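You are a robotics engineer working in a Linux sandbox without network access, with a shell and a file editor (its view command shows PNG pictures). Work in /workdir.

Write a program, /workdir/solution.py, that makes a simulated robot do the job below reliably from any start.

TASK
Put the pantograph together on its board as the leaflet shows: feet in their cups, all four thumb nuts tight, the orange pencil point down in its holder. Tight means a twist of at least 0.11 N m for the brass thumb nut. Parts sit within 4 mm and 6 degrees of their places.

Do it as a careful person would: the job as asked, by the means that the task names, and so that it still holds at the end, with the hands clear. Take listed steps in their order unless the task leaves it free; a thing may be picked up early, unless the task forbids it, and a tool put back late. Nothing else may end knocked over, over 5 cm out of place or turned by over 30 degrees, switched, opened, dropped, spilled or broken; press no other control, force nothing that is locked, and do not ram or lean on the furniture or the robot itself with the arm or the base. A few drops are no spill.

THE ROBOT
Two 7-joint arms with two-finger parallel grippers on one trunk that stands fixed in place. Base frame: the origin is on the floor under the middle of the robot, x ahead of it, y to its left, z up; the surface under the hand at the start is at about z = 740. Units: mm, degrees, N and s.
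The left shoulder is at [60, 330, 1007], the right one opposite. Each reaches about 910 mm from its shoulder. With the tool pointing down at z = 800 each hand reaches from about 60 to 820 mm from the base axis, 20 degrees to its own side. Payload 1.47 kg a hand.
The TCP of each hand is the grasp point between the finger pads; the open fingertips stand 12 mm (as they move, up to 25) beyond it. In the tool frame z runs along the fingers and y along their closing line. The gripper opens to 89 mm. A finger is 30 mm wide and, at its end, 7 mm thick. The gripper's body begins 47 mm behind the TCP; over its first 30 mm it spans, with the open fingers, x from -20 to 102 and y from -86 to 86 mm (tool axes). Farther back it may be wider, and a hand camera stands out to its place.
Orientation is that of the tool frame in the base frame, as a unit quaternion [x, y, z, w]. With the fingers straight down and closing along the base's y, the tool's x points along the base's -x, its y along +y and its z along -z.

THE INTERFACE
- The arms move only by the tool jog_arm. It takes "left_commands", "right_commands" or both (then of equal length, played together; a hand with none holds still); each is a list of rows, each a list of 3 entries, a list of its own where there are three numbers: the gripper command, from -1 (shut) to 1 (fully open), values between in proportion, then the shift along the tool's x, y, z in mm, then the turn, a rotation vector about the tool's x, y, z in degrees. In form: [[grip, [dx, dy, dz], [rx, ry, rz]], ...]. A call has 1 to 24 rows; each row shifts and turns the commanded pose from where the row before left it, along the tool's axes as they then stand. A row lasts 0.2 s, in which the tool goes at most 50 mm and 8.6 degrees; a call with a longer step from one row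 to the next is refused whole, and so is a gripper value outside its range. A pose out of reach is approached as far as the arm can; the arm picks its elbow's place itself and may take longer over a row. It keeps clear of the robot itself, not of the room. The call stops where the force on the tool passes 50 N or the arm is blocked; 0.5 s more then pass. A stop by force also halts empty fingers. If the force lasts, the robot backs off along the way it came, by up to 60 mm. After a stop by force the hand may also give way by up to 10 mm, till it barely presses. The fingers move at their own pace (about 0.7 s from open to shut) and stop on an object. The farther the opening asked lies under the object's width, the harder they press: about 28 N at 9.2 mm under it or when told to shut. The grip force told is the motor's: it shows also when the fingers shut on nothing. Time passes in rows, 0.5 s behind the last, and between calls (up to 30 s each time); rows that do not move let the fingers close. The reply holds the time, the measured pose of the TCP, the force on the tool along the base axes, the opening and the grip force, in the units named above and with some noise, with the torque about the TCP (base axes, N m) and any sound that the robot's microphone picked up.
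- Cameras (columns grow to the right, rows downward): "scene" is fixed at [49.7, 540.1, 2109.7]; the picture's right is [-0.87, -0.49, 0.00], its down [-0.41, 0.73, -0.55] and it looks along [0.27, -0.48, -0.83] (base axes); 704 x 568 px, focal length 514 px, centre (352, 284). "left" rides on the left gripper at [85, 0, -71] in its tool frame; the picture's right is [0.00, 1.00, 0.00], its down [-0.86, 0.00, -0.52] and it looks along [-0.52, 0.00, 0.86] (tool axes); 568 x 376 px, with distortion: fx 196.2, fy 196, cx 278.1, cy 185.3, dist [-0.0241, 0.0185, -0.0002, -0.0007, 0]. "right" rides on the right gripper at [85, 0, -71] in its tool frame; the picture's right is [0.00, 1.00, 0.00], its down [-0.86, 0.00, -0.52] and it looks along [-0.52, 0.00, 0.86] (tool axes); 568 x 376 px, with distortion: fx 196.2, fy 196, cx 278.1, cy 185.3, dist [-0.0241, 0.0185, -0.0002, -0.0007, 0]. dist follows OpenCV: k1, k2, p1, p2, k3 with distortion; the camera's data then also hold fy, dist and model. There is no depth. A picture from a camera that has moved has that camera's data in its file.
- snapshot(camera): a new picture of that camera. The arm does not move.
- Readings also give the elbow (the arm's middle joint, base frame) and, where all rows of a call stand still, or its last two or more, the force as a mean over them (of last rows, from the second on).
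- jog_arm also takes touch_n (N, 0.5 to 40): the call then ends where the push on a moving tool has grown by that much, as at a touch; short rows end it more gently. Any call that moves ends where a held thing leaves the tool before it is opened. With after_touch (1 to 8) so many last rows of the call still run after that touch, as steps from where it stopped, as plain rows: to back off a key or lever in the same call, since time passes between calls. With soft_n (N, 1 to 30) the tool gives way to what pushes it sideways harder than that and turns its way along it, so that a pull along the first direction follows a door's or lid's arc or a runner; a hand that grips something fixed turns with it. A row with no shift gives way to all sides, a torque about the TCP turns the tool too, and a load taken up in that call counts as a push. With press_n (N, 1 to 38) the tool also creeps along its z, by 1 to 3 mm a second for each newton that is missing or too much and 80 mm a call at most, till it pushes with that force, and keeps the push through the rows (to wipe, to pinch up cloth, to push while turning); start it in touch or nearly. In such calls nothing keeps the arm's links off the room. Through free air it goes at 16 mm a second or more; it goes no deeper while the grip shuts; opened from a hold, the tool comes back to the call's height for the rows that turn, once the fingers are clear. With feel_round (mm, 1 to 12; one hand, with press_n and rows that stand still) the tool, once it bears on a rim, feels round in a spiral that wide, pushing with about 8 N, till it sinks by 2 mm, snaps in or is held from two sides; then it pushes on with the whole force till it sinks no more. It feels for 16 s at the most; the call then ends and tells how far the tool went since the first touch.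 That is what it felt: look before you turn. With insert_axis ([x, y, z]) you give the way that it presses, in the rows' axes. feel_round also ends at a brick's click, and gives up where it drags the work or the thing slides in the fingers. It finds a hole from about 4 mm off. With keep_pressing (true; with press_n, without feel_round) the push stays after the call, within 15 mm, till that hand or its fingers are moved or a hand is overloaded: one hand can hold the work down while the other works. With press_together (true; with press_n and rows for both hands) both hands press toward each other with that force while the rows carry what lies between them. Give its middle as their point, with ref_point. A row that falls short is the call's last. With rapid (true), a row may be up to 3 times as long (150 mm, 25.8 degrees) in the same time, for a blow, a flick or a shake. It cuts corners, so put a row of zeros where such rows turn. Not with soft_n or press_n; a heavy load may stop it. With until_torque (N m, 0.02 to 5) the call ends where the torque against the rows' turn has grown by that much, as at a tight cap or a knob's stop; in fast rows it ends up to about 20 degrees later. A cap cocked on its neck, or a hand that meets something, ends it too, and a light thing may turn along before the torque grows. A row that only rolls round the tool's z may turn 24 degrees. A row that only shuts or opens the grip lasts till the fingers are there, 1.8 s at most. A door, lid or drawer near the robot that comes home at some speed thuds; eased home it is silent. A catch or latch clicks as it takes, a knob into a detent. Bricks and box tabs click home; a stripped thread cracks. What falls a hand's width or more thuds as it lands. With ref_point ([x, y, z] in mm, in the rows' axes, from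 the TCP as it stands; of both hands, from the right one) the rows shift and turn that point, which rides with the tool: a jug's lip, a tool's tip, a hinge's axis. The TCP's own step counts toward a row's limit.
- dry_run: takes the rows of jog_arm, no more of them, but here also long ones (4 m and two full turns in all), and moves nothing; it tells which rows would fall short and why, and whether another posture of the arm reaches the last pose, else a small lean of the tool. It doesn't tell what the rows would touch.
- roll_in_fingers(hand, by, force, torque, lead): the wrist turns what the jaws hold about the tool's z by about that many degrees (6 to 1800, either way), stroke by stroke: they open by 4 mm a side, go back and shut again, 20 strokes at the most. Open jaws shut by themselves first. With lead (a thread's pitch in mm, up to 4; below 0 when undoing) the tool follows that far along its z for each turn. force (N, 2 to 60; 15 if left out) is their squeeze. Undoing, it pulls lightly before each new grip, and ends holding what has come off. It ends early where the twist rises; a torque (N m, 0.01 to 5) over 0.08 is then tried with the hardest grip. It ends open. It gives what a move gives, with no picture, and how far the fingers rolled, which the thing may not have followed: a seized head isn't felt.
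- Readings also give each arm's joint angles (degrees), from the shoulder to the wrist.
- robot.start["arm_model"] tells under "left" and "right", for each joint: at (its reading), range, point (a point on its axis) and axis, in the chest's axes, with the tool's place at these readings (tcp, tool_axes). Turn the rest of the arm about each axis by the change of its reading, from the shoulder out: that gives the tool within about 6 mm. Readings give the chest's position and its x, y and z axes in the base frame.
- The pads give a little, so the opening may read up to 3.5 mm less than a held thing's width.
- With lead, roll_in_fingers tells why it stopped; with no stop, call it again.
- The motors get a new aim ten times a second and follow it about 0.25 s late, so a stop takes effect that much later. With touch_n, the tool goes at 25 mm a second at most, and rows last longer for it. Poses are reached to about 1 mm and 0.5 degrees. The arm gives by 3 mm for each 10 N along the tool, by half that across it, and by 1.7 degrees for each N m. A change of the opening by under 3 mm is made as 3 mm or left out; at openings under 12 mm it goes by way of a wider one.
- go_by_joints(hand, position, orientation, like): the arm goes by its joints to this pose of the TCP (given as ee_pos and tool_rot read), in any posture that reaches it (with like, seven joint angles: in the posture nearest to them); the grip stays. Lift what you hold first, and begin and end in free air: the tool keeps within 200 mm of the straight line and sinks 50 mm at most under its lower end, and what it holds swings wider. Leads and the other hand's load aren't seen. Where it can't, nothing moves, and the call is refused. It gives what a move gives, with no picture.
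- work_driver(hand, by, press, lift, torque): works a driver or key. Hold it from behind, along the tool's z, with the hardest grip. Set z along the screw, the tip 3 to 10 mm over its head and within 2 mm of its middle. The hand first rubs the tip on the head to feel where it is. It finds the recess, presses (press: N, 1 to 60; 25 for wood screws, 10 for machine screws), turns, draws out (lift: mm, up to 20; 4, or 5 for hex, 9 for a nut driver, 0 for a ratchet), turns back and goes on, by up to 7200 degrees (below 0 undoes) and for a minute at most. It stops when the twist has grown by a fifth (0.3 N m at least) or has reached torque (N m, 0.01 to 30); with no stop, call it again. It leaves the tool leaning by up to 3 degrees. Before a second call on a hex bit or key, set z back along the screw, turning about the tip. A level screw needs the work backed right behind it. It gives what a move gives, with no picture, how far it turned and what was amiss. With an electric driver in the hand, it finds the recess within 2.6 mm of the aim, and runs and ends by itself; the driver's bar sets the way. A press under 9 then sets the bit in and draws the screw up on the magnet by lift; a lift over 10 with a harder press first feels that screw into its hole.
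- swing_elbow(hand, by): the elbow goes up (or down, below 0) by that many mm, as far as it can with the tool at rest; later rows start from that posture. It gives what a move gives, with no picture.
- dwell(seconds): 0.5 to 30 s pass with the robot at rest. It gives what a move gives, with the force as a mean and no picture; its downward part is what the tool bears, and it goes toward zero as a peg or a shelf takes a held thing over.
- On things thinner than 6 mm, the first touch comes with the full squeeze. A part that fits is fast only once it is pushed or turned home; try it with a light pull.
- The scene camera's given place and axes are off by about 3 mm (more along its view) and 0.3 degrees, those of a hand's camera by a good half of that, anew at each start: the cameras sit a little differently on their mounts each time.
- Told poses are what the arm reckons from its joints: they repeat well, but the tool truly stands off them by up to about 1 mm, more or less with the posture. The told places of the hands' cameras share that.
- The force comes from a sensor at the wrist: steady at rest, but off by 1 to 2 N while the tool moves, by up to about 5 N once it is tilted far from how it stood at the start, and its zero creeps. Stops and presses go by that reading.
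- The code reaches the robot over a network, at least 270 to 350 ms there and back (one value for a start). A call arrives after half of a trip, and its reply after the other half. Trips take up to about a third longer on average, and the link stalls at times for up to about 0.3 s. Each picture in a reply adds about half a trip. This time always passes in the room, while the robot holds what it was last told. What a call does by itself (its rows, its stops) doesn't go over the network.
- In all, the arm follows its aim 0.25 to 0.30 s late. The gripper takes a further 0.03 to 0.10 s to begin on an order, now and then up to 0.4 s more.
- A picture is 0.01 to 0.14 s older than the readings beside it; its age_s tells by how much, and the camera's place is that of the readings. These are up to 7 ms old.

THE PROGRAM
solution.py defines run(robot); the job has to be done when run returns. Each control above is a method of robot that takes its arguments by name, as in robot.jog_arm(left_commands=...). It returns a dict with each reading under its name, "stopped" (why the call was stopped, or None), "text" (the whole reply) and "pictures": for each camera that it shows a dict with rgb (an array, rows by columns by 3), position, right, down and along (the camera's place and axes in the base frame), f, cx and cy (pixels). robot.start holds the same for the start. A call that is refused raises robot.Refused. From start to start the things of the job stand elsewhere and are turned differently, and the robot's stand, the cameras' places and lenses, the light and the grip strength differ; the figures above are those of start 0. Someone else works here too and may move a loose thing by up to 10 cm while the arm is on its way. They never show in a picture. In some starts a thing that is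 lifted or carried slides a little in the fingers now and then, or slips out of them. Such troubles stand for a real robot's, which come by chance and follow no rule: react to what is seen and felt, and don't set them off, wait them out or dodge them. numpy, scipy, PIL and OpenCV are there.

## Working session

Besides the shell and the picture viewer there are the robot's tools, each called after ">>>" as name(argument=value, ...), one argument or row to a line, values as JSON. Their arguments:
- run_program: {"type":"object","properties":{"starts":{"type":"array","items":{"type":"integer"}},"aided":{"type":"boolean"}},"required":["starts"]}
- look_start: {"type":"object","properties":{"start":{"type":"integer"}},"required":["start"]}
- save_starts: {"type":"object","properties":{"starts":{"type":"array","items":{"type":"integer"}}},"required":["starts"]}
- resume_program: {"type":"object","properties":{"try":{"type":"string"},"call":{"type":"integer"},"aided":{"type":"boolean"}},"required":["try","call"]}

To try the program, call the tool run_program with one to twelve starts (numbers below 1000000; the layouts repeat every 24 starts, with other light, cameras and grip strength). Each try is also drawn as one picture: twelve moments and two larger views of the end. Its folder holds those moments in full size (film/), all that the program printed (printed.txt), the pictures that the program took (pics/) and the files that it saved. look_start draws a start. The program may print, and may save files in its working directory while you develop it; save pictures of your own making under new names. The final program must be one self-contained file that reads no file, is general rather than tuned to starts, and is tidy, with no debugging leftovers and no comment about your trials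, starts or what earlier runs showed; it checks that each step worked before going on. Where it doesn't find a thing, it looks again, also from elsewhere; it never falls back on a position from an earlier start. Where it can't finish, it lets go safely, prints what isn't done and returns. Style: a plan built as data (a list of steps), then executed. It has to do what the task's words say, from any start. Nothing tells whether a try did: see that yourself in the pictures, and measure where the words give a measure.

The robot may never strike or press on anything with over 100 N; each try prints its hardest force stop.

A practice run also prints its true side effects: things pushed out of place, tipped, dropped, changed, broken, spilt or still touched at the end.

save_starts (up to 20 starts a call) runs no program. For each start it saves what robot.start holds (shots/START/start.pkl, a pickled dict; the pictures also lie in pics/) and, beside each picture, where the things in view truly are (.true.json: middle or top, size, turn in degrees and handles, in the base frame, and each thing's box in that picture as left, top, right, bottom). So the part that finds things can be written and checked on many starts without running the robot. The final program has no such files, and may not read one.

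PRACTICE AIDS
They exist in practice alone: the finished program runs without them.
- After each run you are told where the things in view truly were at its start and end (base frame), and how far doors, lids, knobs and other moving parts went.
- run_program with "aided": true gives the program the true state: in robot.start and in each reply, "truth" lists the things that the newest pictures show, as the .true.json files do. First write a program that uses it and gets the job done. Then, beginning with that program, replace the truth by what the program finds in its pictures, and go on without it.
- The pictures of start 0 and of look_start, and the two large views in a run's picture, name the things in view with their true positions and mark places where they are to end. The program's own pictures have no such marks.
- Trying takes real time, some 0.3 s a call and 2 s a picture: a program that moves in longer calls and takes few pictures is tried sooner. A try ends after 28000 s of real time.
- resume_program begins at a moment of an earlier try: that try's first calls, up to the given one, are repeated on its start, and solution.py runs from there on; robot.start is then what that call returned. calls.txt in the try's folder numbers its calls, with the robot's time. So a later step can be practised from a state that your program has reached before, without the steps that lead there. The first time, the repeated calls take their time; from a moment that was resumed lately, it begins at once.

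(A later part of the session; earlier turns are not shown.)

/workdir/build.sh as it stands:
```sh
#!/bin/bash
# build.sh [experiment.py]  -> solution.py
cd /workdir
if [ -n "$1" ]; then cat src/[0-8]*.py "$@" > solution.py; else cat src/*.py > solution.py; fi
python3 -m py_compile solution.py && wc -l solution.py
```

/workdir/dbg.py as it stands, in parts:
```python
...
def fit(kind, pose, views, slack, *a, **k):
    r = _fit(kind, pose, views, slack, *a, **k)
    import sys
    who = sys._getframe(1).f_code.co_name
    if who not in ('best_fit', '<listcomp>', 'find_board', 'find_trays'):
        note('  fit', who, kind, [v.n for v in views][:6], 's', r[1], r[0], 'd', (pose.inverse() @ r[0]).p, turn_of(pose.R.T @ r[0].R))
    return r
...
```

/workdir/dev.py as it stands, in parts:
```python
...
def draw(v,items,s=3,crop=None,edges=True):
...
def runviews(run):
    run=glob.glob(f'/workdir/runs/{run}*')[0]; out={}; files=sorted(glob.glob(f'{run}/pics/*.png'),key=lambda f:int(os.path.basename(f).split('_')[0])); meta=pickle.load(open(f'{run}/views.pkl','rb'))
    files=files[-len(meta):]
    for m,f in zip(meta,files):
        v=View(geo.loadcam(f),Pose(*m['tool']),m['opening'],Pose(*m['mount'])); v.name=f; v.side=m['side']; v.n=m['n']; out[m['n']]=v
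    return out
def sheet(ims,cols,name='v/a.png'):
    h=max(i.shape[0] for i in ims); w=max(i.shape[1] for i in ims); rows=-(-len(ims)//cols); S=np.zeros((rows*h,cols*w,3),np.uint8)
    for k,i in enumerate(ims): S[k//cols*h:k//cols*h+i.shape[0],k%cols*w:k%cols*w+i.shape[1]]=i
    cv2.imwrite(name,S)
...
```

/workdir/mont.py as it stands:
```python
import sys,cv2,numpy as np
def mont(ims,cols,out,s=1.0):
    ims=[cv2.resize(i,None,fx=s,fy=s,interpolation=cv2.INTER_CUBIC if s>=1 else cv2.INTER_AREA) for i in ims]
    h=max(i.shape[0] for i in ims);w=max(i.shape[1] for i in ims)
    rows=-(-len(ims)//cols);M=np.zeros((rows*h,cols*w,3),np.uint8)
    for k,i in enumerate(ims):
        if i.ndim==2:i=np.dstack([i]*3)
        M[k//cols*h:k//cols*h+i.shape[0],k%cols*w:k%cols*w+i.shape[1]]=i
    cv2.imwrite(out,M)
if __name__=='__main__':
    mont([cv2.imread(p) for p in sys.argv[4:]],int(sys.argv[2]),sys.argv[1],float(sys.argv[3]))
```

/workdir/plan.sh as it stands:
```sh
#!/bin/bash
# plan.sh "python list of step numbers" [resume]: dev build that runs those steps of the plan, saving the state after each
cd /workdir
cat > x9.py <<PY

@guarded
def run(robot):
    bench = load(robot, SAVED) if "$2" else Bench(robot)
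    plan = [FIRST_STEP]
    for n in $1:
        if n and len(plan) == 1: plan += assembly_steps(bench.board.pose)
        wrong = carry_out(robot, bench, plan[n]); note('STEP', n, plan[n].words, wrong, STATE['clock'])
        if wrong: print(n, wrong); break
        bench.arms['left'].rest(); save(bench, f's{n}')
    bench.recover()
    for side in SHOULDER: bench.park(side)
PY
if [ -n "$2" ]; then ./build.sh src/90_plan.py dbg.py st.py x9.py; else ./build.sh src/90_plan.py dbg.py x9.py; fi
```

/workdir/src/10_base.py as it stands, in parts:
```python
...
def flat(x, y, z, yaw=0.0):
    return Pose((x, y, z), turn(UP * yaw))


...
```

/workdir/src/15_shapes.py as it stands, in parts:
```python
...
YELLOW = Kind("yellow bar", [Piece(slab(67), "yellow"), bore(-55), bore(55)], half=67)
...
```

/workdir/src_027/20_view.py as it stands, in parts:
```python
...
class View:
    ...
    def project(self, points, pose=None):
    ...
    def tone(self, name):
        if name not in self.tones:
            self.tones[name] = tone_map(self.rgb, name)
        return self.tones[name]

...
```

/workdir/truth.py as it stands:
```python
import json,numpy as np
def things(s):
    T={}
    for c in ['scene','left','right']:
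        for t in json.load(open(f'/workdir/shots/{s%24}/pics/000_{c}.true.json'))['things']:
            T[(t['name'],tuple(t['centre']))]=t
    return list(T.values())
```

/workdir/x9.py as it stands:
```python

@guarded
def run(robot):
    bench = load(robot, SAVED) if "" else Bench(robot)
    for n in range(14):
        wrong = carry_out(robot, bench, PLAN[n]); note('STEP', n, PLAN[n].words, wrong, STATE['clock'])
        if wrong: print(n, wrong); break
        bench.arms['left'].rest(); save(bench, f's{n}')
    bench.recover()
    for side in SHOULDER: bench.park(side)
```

```bash
cd /workdir && for r in 032 033; do echo == $r; grep -v "  fit" runs/${r}_start16/log.txt | grep -v inspect | cut -c1-200 | head -36; done
```

```text
== 032
[184s c31 p10] find_pencil [..] -> <[702.2 499.5 748.4] y0.0 t0.8>
[184s c31 p10] nut_spots [..] -> ([ 610. -223.  755.] [ 703. -328.  755.] [ 841. -331.  755.] [712. 215. 755.])
[184s c31 p10] review -> None
[207s c46 p13] nut_spots (. . .) -> ([709. 215. 755.])
[208s c46 p13] find_nut (. . .) [709. 215. 755.] -> <[708.3 211.4 763.2] y-52.7 t89.0>
[208s c46 p13] locate thumb nut -> (. . .)
[208s c46 p13] relay -> (inf None None None)
[228s c53 p13] coax [-26.08  -6.99   0.  ] left <[714.9 216.4 804.5] y-80.0 t145.0> <[714.9 216.8 804.2] y-80.0 t144.9> [0.3 1.3 1. ]
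[235s c54 p13] coax <[704.7 212.  806.6] y-80.3 t144.8> [-0.5  1.  -1.1]
[260s c68 p16] nut_spots (. . .) -> ([694. 197. 755.])
[260s c68 p16] find_nut (. . .) [694. 197. 755.] -> <[691.1 198.8 757.5] y0.0 t178.9>
[260s c68 p16] locate thumb nut -> (. . .)
[261s c68 p16] relay -> (inf None None None)
[282s c74 p16] coax [-26.08  -6.99   0.  ] left <[694.9 205.6 796.7] y-80.0 t160.0> <[695.3 205.1 796.2] y-80.1 t159.7> [-1.4  0.9  1.3]
[287s c75 p16] coax <[690.7 203.2 796.4] y-80.3 t159.8> [-2.7  0.4  2.7]
[312s c87 p19] nut_spots (. . .) -> ([688. 197. 755.])
[313s c87 p19] find_nut (. . .) [688. 197. 755.] -> <[687.1 197.7 757.7] y-0.0 t178.8>
[313s c87 p19] locate thumb nut -> (. . .)
[315s c87 p19] relay -> (89.26 left 21 <[626.  40. 758.] y140.0 t180.0>)
[344s c103 p21] gauge thumb nut <[ 8.2  0.3 19.9] y179.9 t1.3> d [-0.25  0.33 -0.21] [ 0.    0.89 -0.  ] w 24.00 tool [-45.  -0.  -0.]
[344s c103 p21] pick thumb nut left 21 <[681.5 203.5 778.6] y-45.0 t180.0> (. . .) -> None
[352s c106 p22] gauge thumb nut <[ 8.3  0.4 20. ] y179.9 t1.7> d [0.16 0.07 0.14] [ 0.    0.39 -0.  ] w 23.60 tool [-40.  -2.  -0.]
[363s c110 p22] put_down <[626.  40. 758.] y140.0 t180.0> -> None
[380s c120 p25] nut_spots (. . .) -> ([628.  41. 755.])
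[381s c120 p25] find_nut (. . .) [628.  41. 755.] -> <[626.2  40.1 757.6] y0.0 t179.5>
[381s c120 p25] locate thumb nut -> (. . .)
[383s c120 p25] relay -> (24.83 right 331 <[638.3  61.9 764.7] y80.0 t99.0>)
[422s c136 p27] gauge thumb nut <[-11.8   0.2  21. ] y-179.3 t60.7> d [-0.98  0.16 -1.02] [ 0.   -0.34  0.  ] w 23.60 tool [-44.  60.  -0.]
[422s c136 p27] pick thumb nut right 331 <[616.   50.3 779.1] y-45.0 t120.0> (. . .) -> None
[442s c142 p28] gauge thumb nut <[-11.8   0.1  20.9] y-179.3 t61.5> d [-0.07 -0.1  -0.08] [ 0.   -0.78  0.  ] w 23.60 tool [-100.  -20.    0.]
[457s c146 p28] put_down <[638.3  61.9 764.7] y80.0 t99.0> -> None
[484s c159 p31] nut_spots (. . .) -> ([634.  56. 755.])
[485s c159 p31] find_nut (. . .) [634.  56. 755.] -> <[635.8  59.7 765.5] y-10.2 t91.0>
[485s c159 p31] locate thumb nut -> (. . .)
[488s c159 p31] relay -> (5.53 left 1382 <[602.2 -19.7 763. ] y50.0 t10.0>)
[542s c176 p33] gauge thumb nut <[-7.7  0.2 20.8] y-0.3 t109.1> d [0.39 0.16 0.39] [-0.   -0.77 -0.  ] w 23.60 tool [ 80. -21.  -0.]
== 033
[52s c34 p10] find_pencil [..] -> <[702.6 499.4 748.4] y0.0 t0.9>
[53s c34 p10] nut_spots [..] -> ([721. 218. 783.] [ 610. -223.  755.] [ 706. -328.  755.] [ 844. -331.  755.] [715. 197. 755.])
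[53s c34 p10] review -> None
[75s c47 p13] nut_spots (. . .) -> ([721. 218. 783.])
[75s c47 p13] find_nut (. . .) [721. 218. 783.] -> <[719.1 217.7 782.7] y0.4 t2.3>
[75s c47 p13] locate thumb nut -> (. . .)
[107s c59 p15] gauge thumb nut <[ 2.9  0.2 19.8] y0.2 t165.4> d [-0.65  0.18 -0.59] [-0.    0.27 -0.  ] w 24.00 tool [-45.  15.  -0.]
[107s c59 p15] pick thumb nut left 1093 <[712.8 224.7 800.8] y-45.0 t165.0> (. . .) -> None
[126s c67 p17] gauge thumb nut <[ 3.2  0.4 20. ] y0.2 t165.2> d [0.26 0.26 0.23] [ 0.   -0.19  0.  ] w 24.00 tool [-74.  15.   0.]
[126s c67 p17] shift [-0.16  0.02  0.  ]
[159s c75 p17] feel 0.15 [-0.7  0.7 -0.1] [-0.12  0.44 -0.89]
[193s c83 p17] insert [0. 0. 0.] 0.20 [0.24 0.38 0.2 ] [-0.8  0.9 -0.1]
[220s c95 p20] nut_on_stud red bar 0.00 0.54 [ 0.2   0.33 24.39]
[220s c95 p20] STEP None
[220s c95 p20] recover -> None
```

```bash
cd /workdir
./plan.sh "range(14)" && rm -rf src_034 && cp -r src src_034
```

```text
1966 solution.py
```

>>> run_program(
  starts=[54,36,15,17,20,47,25,51,53,31,35,38],
)

```text
start 54: the program ran to its end; ended at 2596 s after 1267 calls; force stops 0; side effects: none; picture: runs/034_start54/film.png
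truly, at the start (base frame, mm): pantograph board middle [702.0, 126.0, 760.0], turned -92.0 degrees; red pantograph bar middle [725.0, 449.0, 768.0], turned -2.0 degrees; green pantograph bar middle [723.0, 389.0, 768.0], turned -2.0 degrees; blue pantograph bar middle [683.0, -118.0, 752.0], turned -1.0 degrees; yellow pantograph bar middle [737.0, -225.0, 773.0], turned -3.0 degrees; jumbo pencil middle [736.0, 509.0, 801.0], turned -92.0 degrees; brass thumb nut middle [676.0, -197.0, 757.0], turned 63.0 degrees; brass thumb nut middle [687.0, -263.0, 757.0], turned -76.0 degrees; brass thumb nut middle [639.0, -299.0, 757.0], turned -13.0 degrees; brass thumb nut middle [843.0, -205.0, 757.0], turned -113.0 degrees; upper bar board middle [737.0, -225.0, 755.0], turned -93.0 degrees
truly, at the end (base frame, mm): pantograph board middle [701.0, 126.0, 760.0], turned -92.0 degrees; red pantograph bar middle [724.0, 217.0, 771.0], turned -44.0 degrees; green pantograph bar middle [679.0, 108.0, 771.0], turned -45.0 degrees; blue pantograph bar middle [719.0, 70.0, 772.0], turned -140.0 degrees; yellow pantograph bar middle [682.0, 182.0, 775.0], turned 40.0 degrees; jumbo pencil middle [634.0, -1.0, 805.0], turned 149.0 degrees; brass thumb nut middle [640.0, 147.0, 786.0], turned 114.0 degrees; brass thumb nut middle [718.0, 70.0, 786.0], turned 34.0 degrees; brass thumb nut middle [803.0, 140.0, 786.0], turned 18.0 degrees; brass thumb nut middle [724.0, 217.0, 786.0], turned -65.0 degrees; lower bar board middle [725.0, 449.0, 765.0], turned -92.0 degrees; upper bar board middle [737.0, -225.0, 755.0], turned -93.0 degrees

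start 36: the program ran to its end; ended at 2394 s after 1183 calls; force stops 0; side effects: none; picture: runs/034_start36/film.png
truly, at the start (base frame, mm): pantograph board middle [685.0, 53.0, 760.0], turned -90.0 degrees; red pantograph bar middle [651.0, 359.0, 768.0], turned 4.0 degrees; green pantograph bar middle [660.0, 297.0, 768.0], turned 175.0 degrees; blue pantograph bar middle [685.0, -200.0, 770.0], turned 0.0 degrees; yellow pantograph bar middle [685.0, -260.0, 773.0], turned 0.0 degrees; jumbo pencil middle [655.0, 421.0, 801.0], turned -86.0 degrees; brass thumb nut middle [812.0, -384.0, 748.0], turned 154.0 degrees; brass thumb nut middle [554.0, -337.0, 757.0], turned 74.0 degrees; brass thumb nut middle [760.0, -289.0, 757.0], turned 72.0 degrees; brass thumb nut middle [806.0, -294.0, 757.0], turned 165.0 degrees; lower bar board middle [651.0, 359.0, 765.0], turned -86.0 degrees
truly, at the end (base frame, mm): pantograph board middle [684.0, 53.0, 760.0], turned -90.0 degrees; red pantograph bar middle [704.0, 145.0, 771.0], turned -42.0 degrees; green pantograph bar middle [663.0, 34.0, 771.0], turned -42.0 degrees; blue pantograph bar middle [703.0, -3.0, 772.0], turned -138.0 degrees; yellow pantograph bar middle [662.0, 108.0, 775.0], turned 42.0 degrees; jumbo pencil middle [621.0, -76.0, 805.0], turned 168.0 degrees; brass thumb nut middle [785.0, 71.0, 786.0], turned 137.0 degrees; brass thumb nut middle [704.0, -3.0, 786.0], turned 43.0 degrees; brass thumb nut middle [622.0, 71.0, 786.0], turned 45.0 degrees; brass thumb nut middle [704.0, 145.0, 786.0], turned -161.0 degrees; lower bar board middle [650.0, 360.0, 765.0], turned -85.0 degrees; upper bar board middle [685.0, -260.0, 755.0], turned -90.0 degrees

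start 15: the program ran to its end; ended at 2392 s after 1182 calls; force stops 0; side effects: none; picture: runs/034_start15/film.png
truly, at the start (base frame, mm): pantograph board middle [658.0, 63.0, 760.0], turned -82.0 degrees; red pantograph bar middle [763.0, 400.0, 769.0], turned 3.0 degrees; green pantograph bar middle [700.0, 338.0, 768.0], turned 4.0 degrees; blue pantograph bar middle [692.0, -188.0, 770.0], turned 0.0 degrees; yellow pantograph bar middle [692.0, -248.0, 773.0], turned 0.0 degrees; jumbo pencil middle [701.0, 459.0, 801.0], turned -86.0 degrees; brass thumb nut middle [645.0, -376.0, 748.0], turned 15.0 degrees; brass thumb nut middle [552.0, -382.0, 748.0], turned -50.0 degrees; brass thumb nut middle [566.0, -266.0, 757.0], turned -24.0 degrees; brass thumb nut middle [748.0, -374.0, 748.0], turned 35.0 degrees; upper bar board middle [692.0, -248.0, 755.0], turned -90.0 degrees
truly, at the end (base frame, mm): pantograph board middle [658.0, 63.0, 760.0], turned -82.0 degrees; red pantograph bar middle [664.0, 157.0, 771.0], turned -34.0 degrees; green pantograph bar middle [639.0, 42.0, 771.0], turned -34.0 degrees; blue pantograph bar middle [685.0, 11.0, 772.0], turned -130.0 degrees; yellow pantograph bar middle [629.0, 114.0, 775.0], turned 50.0 degrees; jumbo pencil middle [615.0, -74.0, 804.0], turned 92.0 degrees; brass thumb nut middle [664.0, 157.0, 786.0], turned 123.0 degrees; brass thumb nut middle [755.0, 96.0, 786.0], turned 71.0 degrees; brass thumb nut middle [593.0, 72.0, 786.0], turned 38.0 degrees; brass thumb nut middle [685.0, 11.0, 786.0], turned 53.0 degrees; lower bar board middle [696.0, 398.0, 765.0], turned -86.0 degrees; upper bar board middle [692.0, -248.0, 755.0], turned -90.0 degrees

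start 17: the program ran to its end; ended at 2309 s after 1093 calls; force stops 0; side effects: none; picture: runs/034_start17/film.png
truly, at the start (base frame, mm): pantograph board middle [656.0, 10.0, 760.0], turned -91.0 degrees; red pantograph bar middle [683.0, 364.0, 768.0], turned 3.0 degrees; green pantograph bar middle [687.0, 304.0, 768.0], turned 3.0 degrees; blue pantograph bar middle [691.0, -244.0, 770.0], turned -2.0 degrees; yellow pantograph bar middle [689.0, -304.0, 773.0], turned -2.0 degrees; jumbo pencil middle [690.0, 425.0, 801.0], turned -87.0 degrees; brass thumb nut middle [630.0, -432.0, 748.0], turned -34.0 degrees; brass thumb nut middle [825.0, -394.0, 757.0], turned 154.0 degrees; brass thumb nut middle [559.0, -412.0, 748.0], turned -51.0 degrees; brass thumb nut middle [740.0, -379.0, 757.0], turned -37.0 degrees; upper bar board middle [689.0, -304.0, 755.0], turned -92.0 degrees; lower bar board middle [683.0, 364.0, 765.0], turned -87.0 degrees
truly, at the end (base frame, mm): pantograph board middle [656.0, 9.0, 760.0], turned -91.0 degrees; red pantograph bar middle [677.0, 100.0, 771.0], turned -43.0 degrees; green pantograph bar middle [635.0, -9.0, 771.0], turned -43.0 degrees; blue pantograph bar middle [674.0, -47.0, 772.0], turned -139.0 degrees; yellow pantograph bar middle [636.0, 64.0, 775.0], turned 41.0 degrees; jumbo pencil middle [591.0, -118.0, 804.0], turned 107.0 degrees; brass thumb nut middle [757.0, 25.0, 786.0], turned 60.0 degrees; brass thumb nut middle [677.0, 100.0, 786.0], turned 160.0 degrees; brass thumb nut middle [675.0, -47.0, 786.0], turned 30.0 degrees; brass thumb nut middle [595.0, 28.0, 786.0], turned -50.0 degrees; lower bar board middle [683.0, 364.0, 765.0], turned -87.0 degrees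; upper bar board middle [689.0, -304.0, 755.0], turned -92.0 degrees

start 20: the program ran to its end; ended at 2476 s after 1226 calls; force stops 0; side effects: none; picture: runs/034_start20/film.png
truly, at the start (base frame, mm): pantograph board middle [701.0, 50.0, 760.0], turned -87.0 degrees; red pantograph bar middle [683.0, 404.0, 768.0], turned -22.0 degrees; green pantograph bar middle [589.0, 369.0, 768.0], turned 2.0 degrees; blue pantograph bar middle [751.0, -196.0, 771.0], turned 10.0 degrees; yellow pantograph bar middle [685.0, -260.0, 773.0], turned 0.0 degrees; jumbo pencil middle [714.0, 456.0, 801.0], turned -112.0 degrees; brass thumb nut middle [550.0, -281.0, 757.0], turned 49.0 degrees; brass thumb nut middle [614.0, -331.0, 757.0], turned -156.0 degrees; brass thumb nut middle [671.0, -346.0, 757.0], turned -35.0 degrees; brass thumb nut middle [815.0, -364.0, 748.0], turned -55.0 degrees; upper bar board middle [685.0, -260.0, 755.0], turned -90.0 degrees
truly, at the end (base frame, mm): pantograph board middle [701.0, 50.0, 760.0], turned -88.0 degrees; red pantograph bar middle [716.0, 142.0, 771.0], turned -40.0 degrees; green pantograph bar middle [680.0, 30.0, 771.0], turned -40.0 degrees; blue pantograph bar middle [723.0, -5.0, 772.0], turned -135.0 degrees; yellow pantograph bar middle [677.0, 104.0, 775.0], turned 45.0 degrees; jumbo pencil middle [644.0, -82.0, 804.0], turned 141.0 degrees; brass thumb nut middle [638.0, 65.0, 786.0], turned 121.0 degrees; brass thumb nut middle [716.0, 142.0, 786.0], turned -46.0 degrees; brass thumb nut middle [723.0, -5.0, 786.0], turned 12.0 degrees; brass thumb nut middle [801.0, 72.0, 786.0], turned 33.0 degrees; lower bar board middle [682.0, 404.0, 765.0], turned -112.0 degrees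; upper bar board middle [683.0, -260.0, 755.0], turned -91.0 degrees

start 47: the program ran to its end; ended at 2217 s after 1067 calls; force stops 0; side effects: none; picture: runs/034_start47/film.png
truly, at the start (base frame, mm): pantograph board middle [650.0, 96.0, 760.0], turned -90.0 degrees; red pantograph bar middle [650.0, 461.0, 768.0], turned -5.0 degrees; green pantograph bar middle [645.0, 402.0, 768.0], turned -5.0 degrees; blue pantograph bar middle [670.0, -143.0, 770.0], turned -1.0 degrees; yellow pantograph bar middle [669.0, -203.0, 773.0], turned -1.0 degrees; jumbo pencil middle [665.0, 521.0, 801.0], turned -95.0 degrees; brass thumb nut middle [690.0, -320.0, 748.0], turned -178.0 degrees; brass thumb nut middle [755.0, -334.0, 748.0], turned -161.0 degrees; brass thumb nut middle [625.0, -230.0, 757.0], turned -16.0 degrees; brass thumb nut middle [793.0, -211.0, 757.0], turned 66.0 degrees; upper bar board middle [669.0, -203.0, 755.0], turned -91.0 degrees; lower bar board middle [650.0, 461.0, 765.0], turned -95.0 degrees
truly, at the end (base frame, mm): pantograph board middle [650.0, 97.0, 760.0], turned -90.0 degrees; red pantograph bar middle [670.0, 188.0, 771.0], turned -42.0 degrees; green pantograph bar middle [629.0, 77.0, 771.0], turned -42.0 degrees; blue pantograph bar middle [670.0, 40.0, 772.0], turned -138.0 degrees; yellow pantograph bar middle [629.0, 151.0, 775.0], turned 42.0 degrees; jumbo pencil middle [587.0, -34.0, 804.0], turned 173.0 degrees; brass thumb nut middle [670.0, 40.0, 786.0], turned -87.0 degrees; brass thumb nut middle [752.0, 114.0, 786.0], turned -83.0 degrees; brass thumb nut middle [588.0, 114.0, 786.0], turned -98.0 degrees; brass thumb nut middle [671.0, 188.0, 786.0], turned 116.0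 degrees; lower bar board middle [650.0, 462.0, 765.0], turned -95.0 degrees; upper bar board middle [669.0, -203.0, 755.0], turned -91.0 degrees

start 25: the program ran to its end; ended at 2485 s after 1194 calls; force stops 0; side effects: none; picture: runs/034_start25/film.png
truly, at the start (base frame, mm): pantograph board middle [658.0, 76.0, 760.0], turned 87.0 degrees; red pantograph bar middle [668.0, 425.0, 768.0], turned -10.0 degrees; green pantograph bar middle [619.0, 355.0, 768.0], turned -7.0 degrees; blue pantograph bar middle [627.0, -192.0, 770.0], turned -11.0 degrees; yellow pantograph bar middle [696.0, -252.0, 773.0], turned -3.0 degrees; jumbo pencil middle [688.0, 483.0, 801.0], turned -100.0 degrees; brass thumb nut middle [819.0, -375.0, 748.0], turned 16.0 degrees; brass thumb nut middle [593.0, -345.0, 752.0], turned 5.0 degrees; brass thumb nut middle [778.0, -267.0, 757.0], turned 25.0 degrees; brass thumb nut middle [773.0, -343.0, 757.0], turned -10.0 degrees; upper bar board middle [696.0, -252.0, 755.0], turned -93.0 degrees
truly, at the end (base frame, mm): pantograph board middle [658.0, 76.0, 760.0], turned 87.0 degrees; red pantograph bar middle [634.0, -14.0, 771.0], turned 135.0 degrees; green pantograph bar middle [680.0, 95.0, 771.0], turned 135.0 degrees; blue pantograph bar middle [641.0, 134.0, 772.0], turned 40.0 degrees; yellow pantograph bar middle [677.0, 21.0, 775.0], turned 39.0 degrees; jumbo pencil middle [725.0, 204.0, 804.0], turned 155.0 degrees; brass thumb nut middle [719.0, 56.0, 786.0], turned 65.0 degrees; brass thumb nut middle [641.0, 134.0, 786.0], turned 21.0 degrees; brass thumb nut middle [556.0, 64.0, 786.0], turned -21.0 degrees; brass thumb nut middle [634.0, -14.0, 786.0], turned 10.0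 degrees; lower bar board middle [667.0, 425.0, 765.0], turned -100.0 degrees; upper bar board middle [696.0, -252.0, 755.0], turned -93.0 degrees

start 51: the program ran to its end; ended at 2597 s after 1275 calls; force stops 0; side effects: none; picture: runs/034_start51/film.png
truly, at the start (base frame, mm): pantograph board middle [726.0, 65.0, 760.0], turned -91.0 degrees; red pantograph bar middle [699.0, 375.0, 768.0], turned 2.0 degrees; green pantograph bar middle [701.0, 315.0, 768.0], turned 2.0 degrees; blue pantograph bar middle [816.0, -200.0, 767.0], turned 2.0 degrees; yellow pantograph bar middle [685.0, -260.0, 773.0], turned 0.0 degrees; jumbo pencil middle [706.0, 436.0, 801.0], turned -88.0 degrees; brass thumb nut middle [571.0, -362.0, 752.0], turned 0.0 degrees; brass thumb nut middle [623.0, -374.0, 748.0], turned -174.0 degrees; brass thumb nut middle [546.0, -256.0, 757.0], turned 83.0 degrees; brass thumb nut middle [670.0, -361.0, 752.0], turned -1.0 degrees; upper bar board middle [685.0, -260.0, 755.0], turned -90.0 degrees; lower bar board middle [699.0, 375.0, 765.0], turned -88.0 degrees
truly, at the end (base frame, mm): pantograph board middle [725.0, 66.0, 760.0], turned -91.0 degrees; red pantograph bar middle [746.0, 157.0, 771.0], turned -43.0 degrees; green pantograph bar middle [704.0, 48.0, 771.0], turned -43.0 degrees; blue pantograph bar middle [744.0, 10.0, 772.0], turned -138.0 degrees; yellow pantograph bar middle [705.0, 122.0, 775.0], turned 41.0 degrees; jumbo pencil middle [661.0, -63.0, 804.0], turned 152.0 degrees; brass thumb nut middle [826.0, 82.0, 786.0], turned -137.0 degrees; brass thumb nut middle [744.0, 10.0, 786.0], turned -95.0 degrees; brass thumb nut middle [663.0, 85.0, 786.0], turned 78.0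 degrees; brass thumb nut middle [746.0, 157.0, 786.0], turned 157.0 degrees; lower bar board middle [699.0, 375.0, 765.0], turned -88.0 degrees; upper bar board middle [685.0, -260.0, 755.0], turned -90.0 degrees

start 53: the program ran to its end; ended at 2690 s after 1363 calls; force stops 0; side effects: none; picture: runs/034_start53/film.png
truly, at the start (base frame, mm): pantograph board middle [717.0, 89.0, 760.0], turned -88.0 degrees; red pantograph bar middle [727.0, 450.0, 768.0], turned 0.0 degrees; green pantograph bar middle [708.0, 365.0, 764.0], turned 169.0 degrees; blue pantograph bar middle [735.0, -150.0, 770.0], turned 0.0 degrees; yellow pantograph bar middle [735.0, -210.0, 773.0], turned 0.0 degrees; jumbo pencil middle [737.0, 511.0, 801.0], turned -90.0 degrees; brass thumb nut middle [596.0, -335.0, 748.0], turned -21.0 degrees; brass thumb nut middle [713.0, -313.0, 752.0], turned 175.0 degrees; brass thumb nut middle [617.0, -212.0, 757.0], turned -164.0 degrees; brass thumb nut middle [883.0, -244.0, 752.0], turned -117.0 degrees
truly, at the end (base frame, mm): pantograph board middle [717.0, 89.0, 760.0], turned -88.0 degrees; red pantograph bar middle [733.0, 181.0, 771.0], turned -40.0 degrees; green pantograph bar middle [696.0, 70.0, 771.0], turned -40.0 degrees; blue pantograph bar middle [738.0, 34.0, 772.0], turned -136.0 degrees; yellow pantograph bar middle [693.0, 143.0, 775.0], turned 44.0 degrees; jumbo pencil middle [659.0, -43.0, 804.0], turned -165.0 degrees; brass thumb nut middle [817.0, 111.0, 786.0], turned 13.0 degrees; brass thumb nut middle [738.0, 34.0, 786.0], turned 125.0 degrees; brass thumb nut middle [654.0, 105.0, 786.0], turned 112.0 degrees; brass thumb nut middle [733.0, 181.0, 786.0], turned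 -10.0 degrees; lower bar board middle [727.0, 450.0, 765.0], turned -90.0 degrees; upper bar board middle [735.0, -210.0, 755.0], turned -90.0 degrees

start 31: the program ran to its end; ended at 1282 s after 757 calls; force stops 0; side effects: none; picture: runs/034_start31/film.png
truly, at the start (base frame, mm): pantograph board middle [664.0, 118.0, 760.0], turned -87.0 degrees; red pantograph bar middle [723.0, 460.0, 768.0], turned -6.0 degrees; green pantograph bar middle [775.0, 398.0, 768.0], turned -172.0 degrees; blue pantograph bar middle [533.0, -215.0, 751.0], turned -88.0 degrees; yellow pantograph bar middle [705.0, -198.0, 773.0], turned 1.0 degrees; jumbo pencil middle [738.0, 520.0, 801.0], turned -96.0 degrees; brass thumb nut middle [822.0, -334.0, 748.0], turned -21.0 degrees; brass thumb nut middle [769.0, -335.0, 748.0], turned 178.0 degrees; brass thumb nut middle [602.0, -216.0, 757.0], turned -28.0 degrees; brass thumb nut middle [678.0, -314.0, 748.0], turned -102.0 degrees
truly, at the end (base frame, mm): pantograph board middle [665.0, 118.0, 760.0], turned -87.0 degrees; red pantograph bar middle [680.0, 211.0, 771.0], turned -39.0 degrees; green pantograph bar middle [644.0, 98.0, 771.0], turned -39.0 degrees; blue pantograph bar middle [687.0, 64.0, 772.0], turned -135.0 degrees; yellow pantograph bar middle [640.0, 172.0, 775.0], turned 45.0 degrees; brass thumb nut middle [769.0, -335.0, 748.0], turned 178.0 degrees; brass thumb nut middle [602.0, -216.0, 757.0], turned -28.0 degrees; brass thumb nut middle [678.0, -314.0, 748.0], turned -102.0 degrees; lower bar board middle [723.0, 460.0, 765.0], turned -96.0 degrees; upper bar board middle [705.0, -198.0, 755.0], turned -89.0 degrees
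4 the fingers did not close on the yellow bar as they should

start 35: the program ran to its end; ended at 2355 s after 1111 calls; force stops 0; side effects: none; picture: runs/034_start35/film.png
truly, at the start (base frame, mm): pantograph board middle [682.0, 3.0, 760.0], turned 4.0 degrees; red pantograph bar middle [707.0, 366.0, 768.0], turned -8.0 degrees; green pantograph bar middle [702.0, 295.0, 768.0], turned 174.0 degrees; blue pantograph bar middle [671.0, -211.0, 756.0], turned 179.0 degrees; yellow pantograph bar middle [678.0, -310.0, 773.0], turned -6.0 degrees; jumbo pencil middle [725.0, 425.0, 801.0], turned -98.0 degrees; brass thumb nut middle [630.0, -268.0, 757.0], turned -18.0 degrees; brass thumb nut middle [802.0, -395.0, 757.0], turned -119.0 degrees; brass thumb nut middle [657.0, -370.0, 757.0], turned 99.0 degrees; brass thumb nut middle [793.0, -345.0, 757.0], turned 82.0 degrees; upper bar board middle [678.0, -310.0, 755.0], turned -96.0 degrees
truly, at the end (base frame, mm): pantograph board middle [683.0, 3.0, 760.0], turned 4.0 degrees; red pantograph bar middle [590.0, 17.0, 771.0], turned 52.0 degrees; green pantograph bar middle [703.0, -17.0, 771.0], turned 52.0 degrees; blue pantograph bar middle [737.0, 26.0, 772.0], turned -44.0 degrees; yellow pantograph bar middle [629.0, -21.0, 775.0], turned -45.0 degrees; jumbo pencil middle [816.0, -51.0, 804.0], turned 167.0 degrees; brass thumb nut middle [590.0, 17.0, 786.0], turned 16.0 degrees; brass thumb nut middle [737.0, 26.0, 786.0], turned -129.0 degrees; brass thumb nut middle [669.0, -61.0, 786.0], turned 87.0 degrees; brass thumb nut middle [658.0, 103.0, 786.0], turned 36.0 degrees; lower bar board middle [707.0, 366.0, 765.0], turned -98.0 degrees; upper bar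 board middle [678.0, -310.0, 755.0], turned -96.0 degrees

start 38: the program ran to its end; ended at 2329 s after 1128 calls; force stops 0; side effects: none; picture: runs/034_start38/film.png
truly, at the start (base frame, mm): pantograph board middle [641.0, 59.0, 760.0], turned -93.0 degrees; red pantograph bar middle [708.0, 393.0, 768.0], turned -13.0 degrees; green pantograph bar middle [692.0, 307.0, 764.0], turned 160.0 degrees; blue pantograph bar middle [745.0, -166.0, 751.0], turned -3.0 degrees; yellow pantograph bar middle [704.0, -282.0, 773.0], turned -5.0 degrees; jumbo pencil middle [731.0, 450.0, 801.0], turned -103.0 degrees; brass thumb nut middle [577.0, -345.0, 757.0], turned -161.0 degrees; brass thumb nut middle [745.0, -343.0, 757.0], turned -168.0 degrees; brass thumb nut middle [568.0, -262.0, 757.0], turned 151.0 degrees; brass thumb nut middle [799.0, -296.0, 757.0], turned 27.0 degrees
truly, at the end (base frame, mm): pantograph board middle [641.0, 59.0, 760.0], turned -93.0 degrees; red pantograph bar middle [666.0, 149.0, 771.0], turned -45.0 degrees; green pantograph bar middle [619.0, 42.0, 771.0], turned -45.0 degrees; blue pantograph bar middle [658.0, 2.0, 772.0], turned -142.0 degrees; yellow pantograph bar middle [624.0, 115.0, 775.0], turned 39.0 degrees; jumbo pencil middle [571.0, -65.0, 805.0], turned 122.0 degrees; brass thumb nut middle [658.0, 2.0, 786.0], turned -97.0 degrees; brass thumb nut middle [744.0, 70.0, 786.0], turned 175.0 degrees; brass thumb nut middle [581.0, 81.0, 786.0], turned -144.0 degrees; brass thumb nut middle [666.0, 149.0, 786.0], turned 36.0 degrees; lower bar board middle [708.0, 393.0, 765.0], turned -103.0 degrees; upper bar board middle [704.0, -282.0, 755.0], turned -95.0 degrees
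```

```bash
cd /workdir; for s in 54 36 15 17 20 47 25 51 53 35 38; do f=runs/034_start$s/log.txt; echo "== $s tight: $(grep -E '\] tight' $f | awk '$5>0.1{printf "%s/%d ",$5,$6}') relays $(grep -c '\] put_down' $f) $(tail -1 $f | cut -c1-8)"; grep -E "RETRY|SOUND|JOINTS|Traceback|STOP" $f | cut -c1-170; done
```

```text
== 54 tight: 0.22/-53 0.22/-68 0.17/-2 0.22/21  relays 4 [5458s c
[177s c64 p20] RETRY set the red bar in its place the red bar is no longer where it was
== 36 tight: 0.26/-24 0.22/-14 0.29/-45 0.17/33  relays 1 [5089s c
[1795s c491 p90] STOP right stopped in row 4 (right hand): the held thing left the tool; the comma
[1795s c491 p90] RETRY set a nut on the red bar's middle stud the right hand did not get to [693. 168. 839.]: stopped in row 4 (right hand): the held thing left the tool;
== 15 tight: 0.25/-119 0.22/-124 0.20/-205 0.22/82  relays 0 [5139s c
[201s c77 p21] STOP left stopped in row 5 (left hand): the held thing left the tool; the comman
[201s c77 p21] RETRY set the red bar in its place the left hand did not get to [707. 164. 829.]: stopped in row 5 (left hand): the held thing left the tool; the commanded
[308s c118 p31] STOP left stopped in row 1 (left hand): the held thing left the tool; the comman
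[309s c119 p31] STOP left stopped in row 1 (left hand): the held thing left the tool; the comman
[336s c127 p32] RETRY set the red bar in its place the red bar is not in the fingers as it was
== 17 tight: 0.23/-105 0.22/-17 0.22/-107 0.20/-175  relays 1 [5071s c
== 20 tight: 0.20/54 0.22/54 0.17/-33 0.25/-45  relays 1 [5229s c
[2825s c694 p103] STOP right stopped in row 8 (right hand): the held thing left the tool; the comma
[2825s c694 p103] RETRY set a nut on the green bar's foot stud the right hand did not get to [722.  21. 838.]: stopped in row 8 (right hand): the held thing left the tool
== 47 tight: 0.19/-194 0.23/-102 0.21/16 0.21/127  relays 1 [4835s c
== 25 tight: 0.24/-10 0.23/-88 0.20/-312 0.27/-204  relays 2 [5274s c
[4042s c910 p127] STOP right stopped in row 13 (right hand): the held thing left the tool; the comm
[4042s c910 p127] RETRY set a nut on the green bar's tracer stud the right hand did not get to [719.  82. 840.]: stopped in row 13 (right hand): the held thing left the t
== 51 tight: 0.22/-159 0.23/-103 0.20/-119 0.23/-18  relays 3 [5568s c
== 53 tight: 0.23/-105 0.25/-113 0.29/-252 0.25/-125  relays 6 [5782s c
== 35 tight: 0.23/105 0.20/-129 0.21/30 0.18/165  relays 2 [4991s c
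== 38 tight: 0.22/-9 0.16/15 0.20/143 0.23/57  relays 2 [4937s c
```

```bash
cd /workdir && grep -v "  fit" runs/034_start31/log.txt | sed -n '/STEP 2/,$p' | cut -c1-190 | head -90
```

```text
[596s c214 p49] STEP 2 set the green bar in its place None 367.60
[598s c215 p49] SAVED s2
[623s c225 p52] find_bar blue bar (. . .) -> <[ 533.4 -214.4  754.9] y-87.6 t5.4>
[623s c225 p52] locate blue bar -> (. . .)
[656s c238 p54] gauge blue bar <[-37.1   0.    5.9] y-179.9 t155.2> d [-0.43  0.02  0.92] [-0.04  0.1   0.08] w 20.00 tool [92. 20.  0.]
[656s c238 p54] pick blue bar right 1253 <[ 532.  -181.3  772. ] y92.4 t160.3> (. . .) -> None
[675s c244 p56] gauge blue bar <[-37.5  -0.3   6.4] y-179.9 t155.8> d [-0.46 -0.28  0.5 ] [ 0.02  0.63 -0.04] w 20.00 tool [46. 25. -0.]
[718s c254 p57] gauge blue bar <[-37.6  -0.2   6. ] y180.0 t155.9> d [-0.11  0.1  -0.47] [ 0.02  0.09 -0.06] w 20.00 tool [45. 25.  0.]
[718s c254 p57] seat blue bar [ 0. -0.  0.] -0.52 (0.63 1.72) [ 0.71  0.09 -0.52] [ 0.  -0.3  2.7] [ 0.21 -0.19  0.03]
[751s c268 p60] inspect [ 2.7   0.31 -0.  ] 0.34
[751s c268 p60] check blue bar 0.81 4.22 0.58 [-110.75    0.26    0.58  109.2    -4.14   -0.43] [-0.06 -1.05  0.19]
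[769s c277 p63] inspect [-0.02 -0.22 -0.  ] -0.05
[769s c277 p63] check blue bar 0.80 3.39 0.98 [-109.91    0.84    0.98  110.04   -3.39   -0.5 ] [0. 0. 0.]
[769s c277 p63] STEP 3 set the blue bar in its place None 477.60
[771s c278 p63] SAVED s3
[794s c289 p66] find_bar yellow bar (. . .) -> <[ 705.3 -198.4  773.7] y1.0 t0.4>
[794s c289 p66] locate yellow bar -> (. . .)
[822s c301 p68] gauge yellow bar <[ 3.6 -0.2 22.7] y0.1 t159.9> d [-0.31 -0.18  0.33] [-0.02 -0.06  0.05] w 20.00 tool [ 1. 20.  0.]
[822s c301 p68] pick yellow bar right 840 <[ 693.7 -198.6  793.4] y1.0 t160.0> (. . .) -> None
[842s c307 p70] gauge yellow bar <[ 3.3 -0.1 23.5] y0.1 t159.3> d [-0.26  0.03  0.79] [-0.02 -0.57  0.06] w 20.00 tool [46. 20.  0.]
[879s c316 p71] gauge yellow bar <[ 3.3 -0.2 22.7] y0.1 t160.1> d [ 0.04 -0.02 -0.74] [ 0.01  0.77 -0.03] w 20.00 tool [45. 21.  0.]
[879s c316 p71] seat yellow bar [0. 0. 0.] 0.16 (0.70 1.63) [-0.43  0.17  0.06] [-0.2 -0.4  1.3] [-0.03  0.03 -0.01]
[915s c329 p74] inspect [-0.89 -0.92 -0.  ] -0.22
[915s c329 p74] check yellow bar 0.47 2.00 10.52 [-53.3   -0.65   9.11  56.69  -1.08  10.52] [-0.36 -0.78  1.09]
[935s c338 p77] inspect [-1.09  1.12 -0.  ] -0.03
[935s c338 p77] check yellow bar 0.51 3.60 8.46 [-53.78  -1.93   3.97  56.12  -3.42   8.46] [-0.7  -0.87  0.69]
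[935s c338 p77] RETRY set the yellow bar in its place the pictures do not show it done
[935s c338 p77] recover -> None
[954s c347 p80] find_bar yellow bar (. . .) -> <[640.7 171.  785.3] y45.2 t4.3>
[954s c347 p80] locate yellow bar -> (. . .)
[983s c359 p81] pick TROUBLE the fingers did not close on the yellow bar as they should
[983s c359 p81] RETRY set the yellow bar in its place the fingers did not close on the yellow bar as they should
[988s c361 p81] recover -> None
[1044s c389 p89] find_bar yellow bar [..] -> <[638.3 172.6 777.2] y45.6 t0.9>
[1044s c389 p89] find_pencil [..] -> <[735.6 516.6 749.5] y0.0 t0.8>
[1044s c389 p89] nut_spots [..] -> ([ 604. -217.  755.] [ 679. -313.  755.] [ 769. -334.  755.] [ 820. -334.  755.])
[1044s c389 p89] review -> None
[1075s c402 p92] find_bar yellow bar (. . .) -> <[640.9 170.9 786.1] y45.4 t3.8>
[1075s c402 p92] locate yellow bar -> (. . .)
[1108s c415 p93] pick TROUBLE the fingers did not close on the yellow bar as they should
[1108s c415 p93] RETRY set the yellow bar in its place the fingers did not close on the yellow bar as they should
[1121s c417 p93] recover -> None
[1140s c427 p96] find_bar yellow bar (. . .) -> <[638.8 172.7 786.1] y44.8 t2.3>
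[1140s c427 p96] locate yellow bar -> (. . .)
[1169s c437 p97] pick TROUBLE the fingers did not close on the yellow bar as they should
[1169s c437 p97] RETRY set the yellow bar in its place the fingers did not close on the yellow bar as they should
[1181s c439 p97] recover -> None
[1201s c449 p100] find_bar yellow bar (. . .) -> <[640.2 171.7 786.2] y44.9 t1.6>
[1201s c449 p100] locate yellow bar -> (. . .)
[1226s c459 p101] pick TROUBLE the fingers did not close on the yellow bar as they should
[1226s c459 p101] RETRY set the yellow bar in its place the fingers did not close on the yellow bar as they should
[1230s c461 p101] recover -> None
[1293s c492 p109] find_bar yellow bar [..] -> <[637.9 173.5 777.3] y45.3 t1.0>
[1293s c492 p109] find_pencil [..] -> <[735.8 517.1 749.2] y0.0 t0.5>
[1293s c492 p109] nut_spots [..] -> ([ 601. -217.  755.] [ 679. -313.  755.] [ 769. -334.  755.] [ 820. -334.  755.])
[1293s c492 p109] review -> None
[1326s c505 p112] find_bar yellow bar (. . .) -> <[640.1 172.2 785.4] y45.0 t1.4>
[1326s c505 p112] locate yellow bar -> (. . .)
[1355s c517 p113] pick TROUBLE the fingers did not close on the yellow bar as they should
[1355s c517 p113] RETRY set the yellow bar in its place the fingers did not close on the yellow bar as they should
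[1359s c519 p113] recover -> None
[1379s c529 p116] find_bar yellow bar (. . .) -> <[639.7 172.  784.3] y44.9 t1.1>
[1379s c529 p116] locate yellow bar -> (. . .)
[1406s c539 p117] pick TROUBLE the fingers did not close on the yellow bar as they should
[1406s c539 p117] RETRY set the yellow bar in its place the fingers did not close on the yellow bar as they should
[1421s c541 p117] recover -> None
[1441s c551 p120] find_bar yellow bar (. . .) -> <[638.4 174.  785.9] y45.0 t2.8>
[1441s c551 p120] locate yellow bar -> (. . .)
[1462s c559 p121] pick TROUBLE the fingers did not close on the yellow bar as they should
[1462s c559 p121] RETRY set the yellow bar in its place the fingers did not close on the yellow bar as they should
[1466s c561 p121] recover -> None
[1527s c592 p129] find_bar yellow bar [..] -> <[636.4 175.9 777.5] y45.3 t1.2>
[1527s c592 p129] find_pencil [..] -> <[736.  517.2 749. ] y-0.0 t0.5>
[1527s c592 p129] nut_spots [..] -> ([ 601. -217.  755.] [ 679. -313.  755.] [ 820. -334.  755.] [ 769. -334.  755.])
[1527s c592 p129] review -> None
[1558s c605 p132] find_bar yellow bar (. . .) -> <[638.1 174.3 784.6] y45.0 t5.0>
[1558s c605 p132] locate yellow bar -> (. . .)
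[1581s c613 p133] pick TROUBLE the fingers did not close on the yellow bar as they should
[1581s c613 p133] RETRY set the yellow bar in its place the fingers did not close on the yellow bar as they should
[1597s c615 p133] recover -> None
[1618s c625 p136] find_bar yellow bar (. . .) -> <[642.5 170.8 785.6] y44.9 t1.5>
[1618s c625 p136] locate yellow bar -> (. . .)
[1645s c636 p137] pick TROUBLE the fingers did not close on the yellow bar as they should
[1645s c636 p137] RETRY set the yellow bar in its place the fingers did not close on the yellow bar as they should
[1649s c638 p137] recover -> None
[1670s c648 p140] find_bar yellow bar (. . .) -> <[642.7 170.7 785.6] y44.9 t4.0>
[1670s c648 p140] locate yellow bar -> (. . .)
[1708s c661 p141] pick TROUBLE the fingers did not close on the yellow bar as they should
[1708s c661 p141] RETRY set the yellow bar in its place the fingers did not close on the yellow bar as they should
[1723s c663 p141] recover -> None
```

```bash
cd /workdir && cat > t21.py <<'E'
from dev import *
V=runviews('034_start31'); p=np.array([640,172,775.]); P=flat(*p,45)
ims=[]
for n in (72,73,74,75,76,77):
    v=V[n]; ims.append(draw(v,[(YELLOW,P)],3,(p,80)))
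for n in (72,73,74):
    v=V[n]; t=(v.tone('yellow')*255).astype(np.uint8); ims.append(cv2.resize(cv2.getRectSubPix(np.dstack([t]*3),(160,160),tuple(map(float,v.project(p)))),(480,480)))
sheet(ims,3)
for vs in ((72,73,74),(75,76,77)):
    print(*[(q.p,s) for q,s in [fit(YELLOW,P,[V[n] for n in vs],(3,3,3,2,3,2),r) for r in ((6,4,2,1.5),(2,1.5))]])
E
python3 t21.py
```

```text
(array([640.8 , 171.02, 785.37]), 0.46419121167543004) (array([640.23, 171.02, 781.37]), 0.34596232302477176)
(array([639.62, 170.75, 780.34]), 0.48511915438588327) (array([639.25, 170.91, 778.84]), 0.4815755202737153)
```

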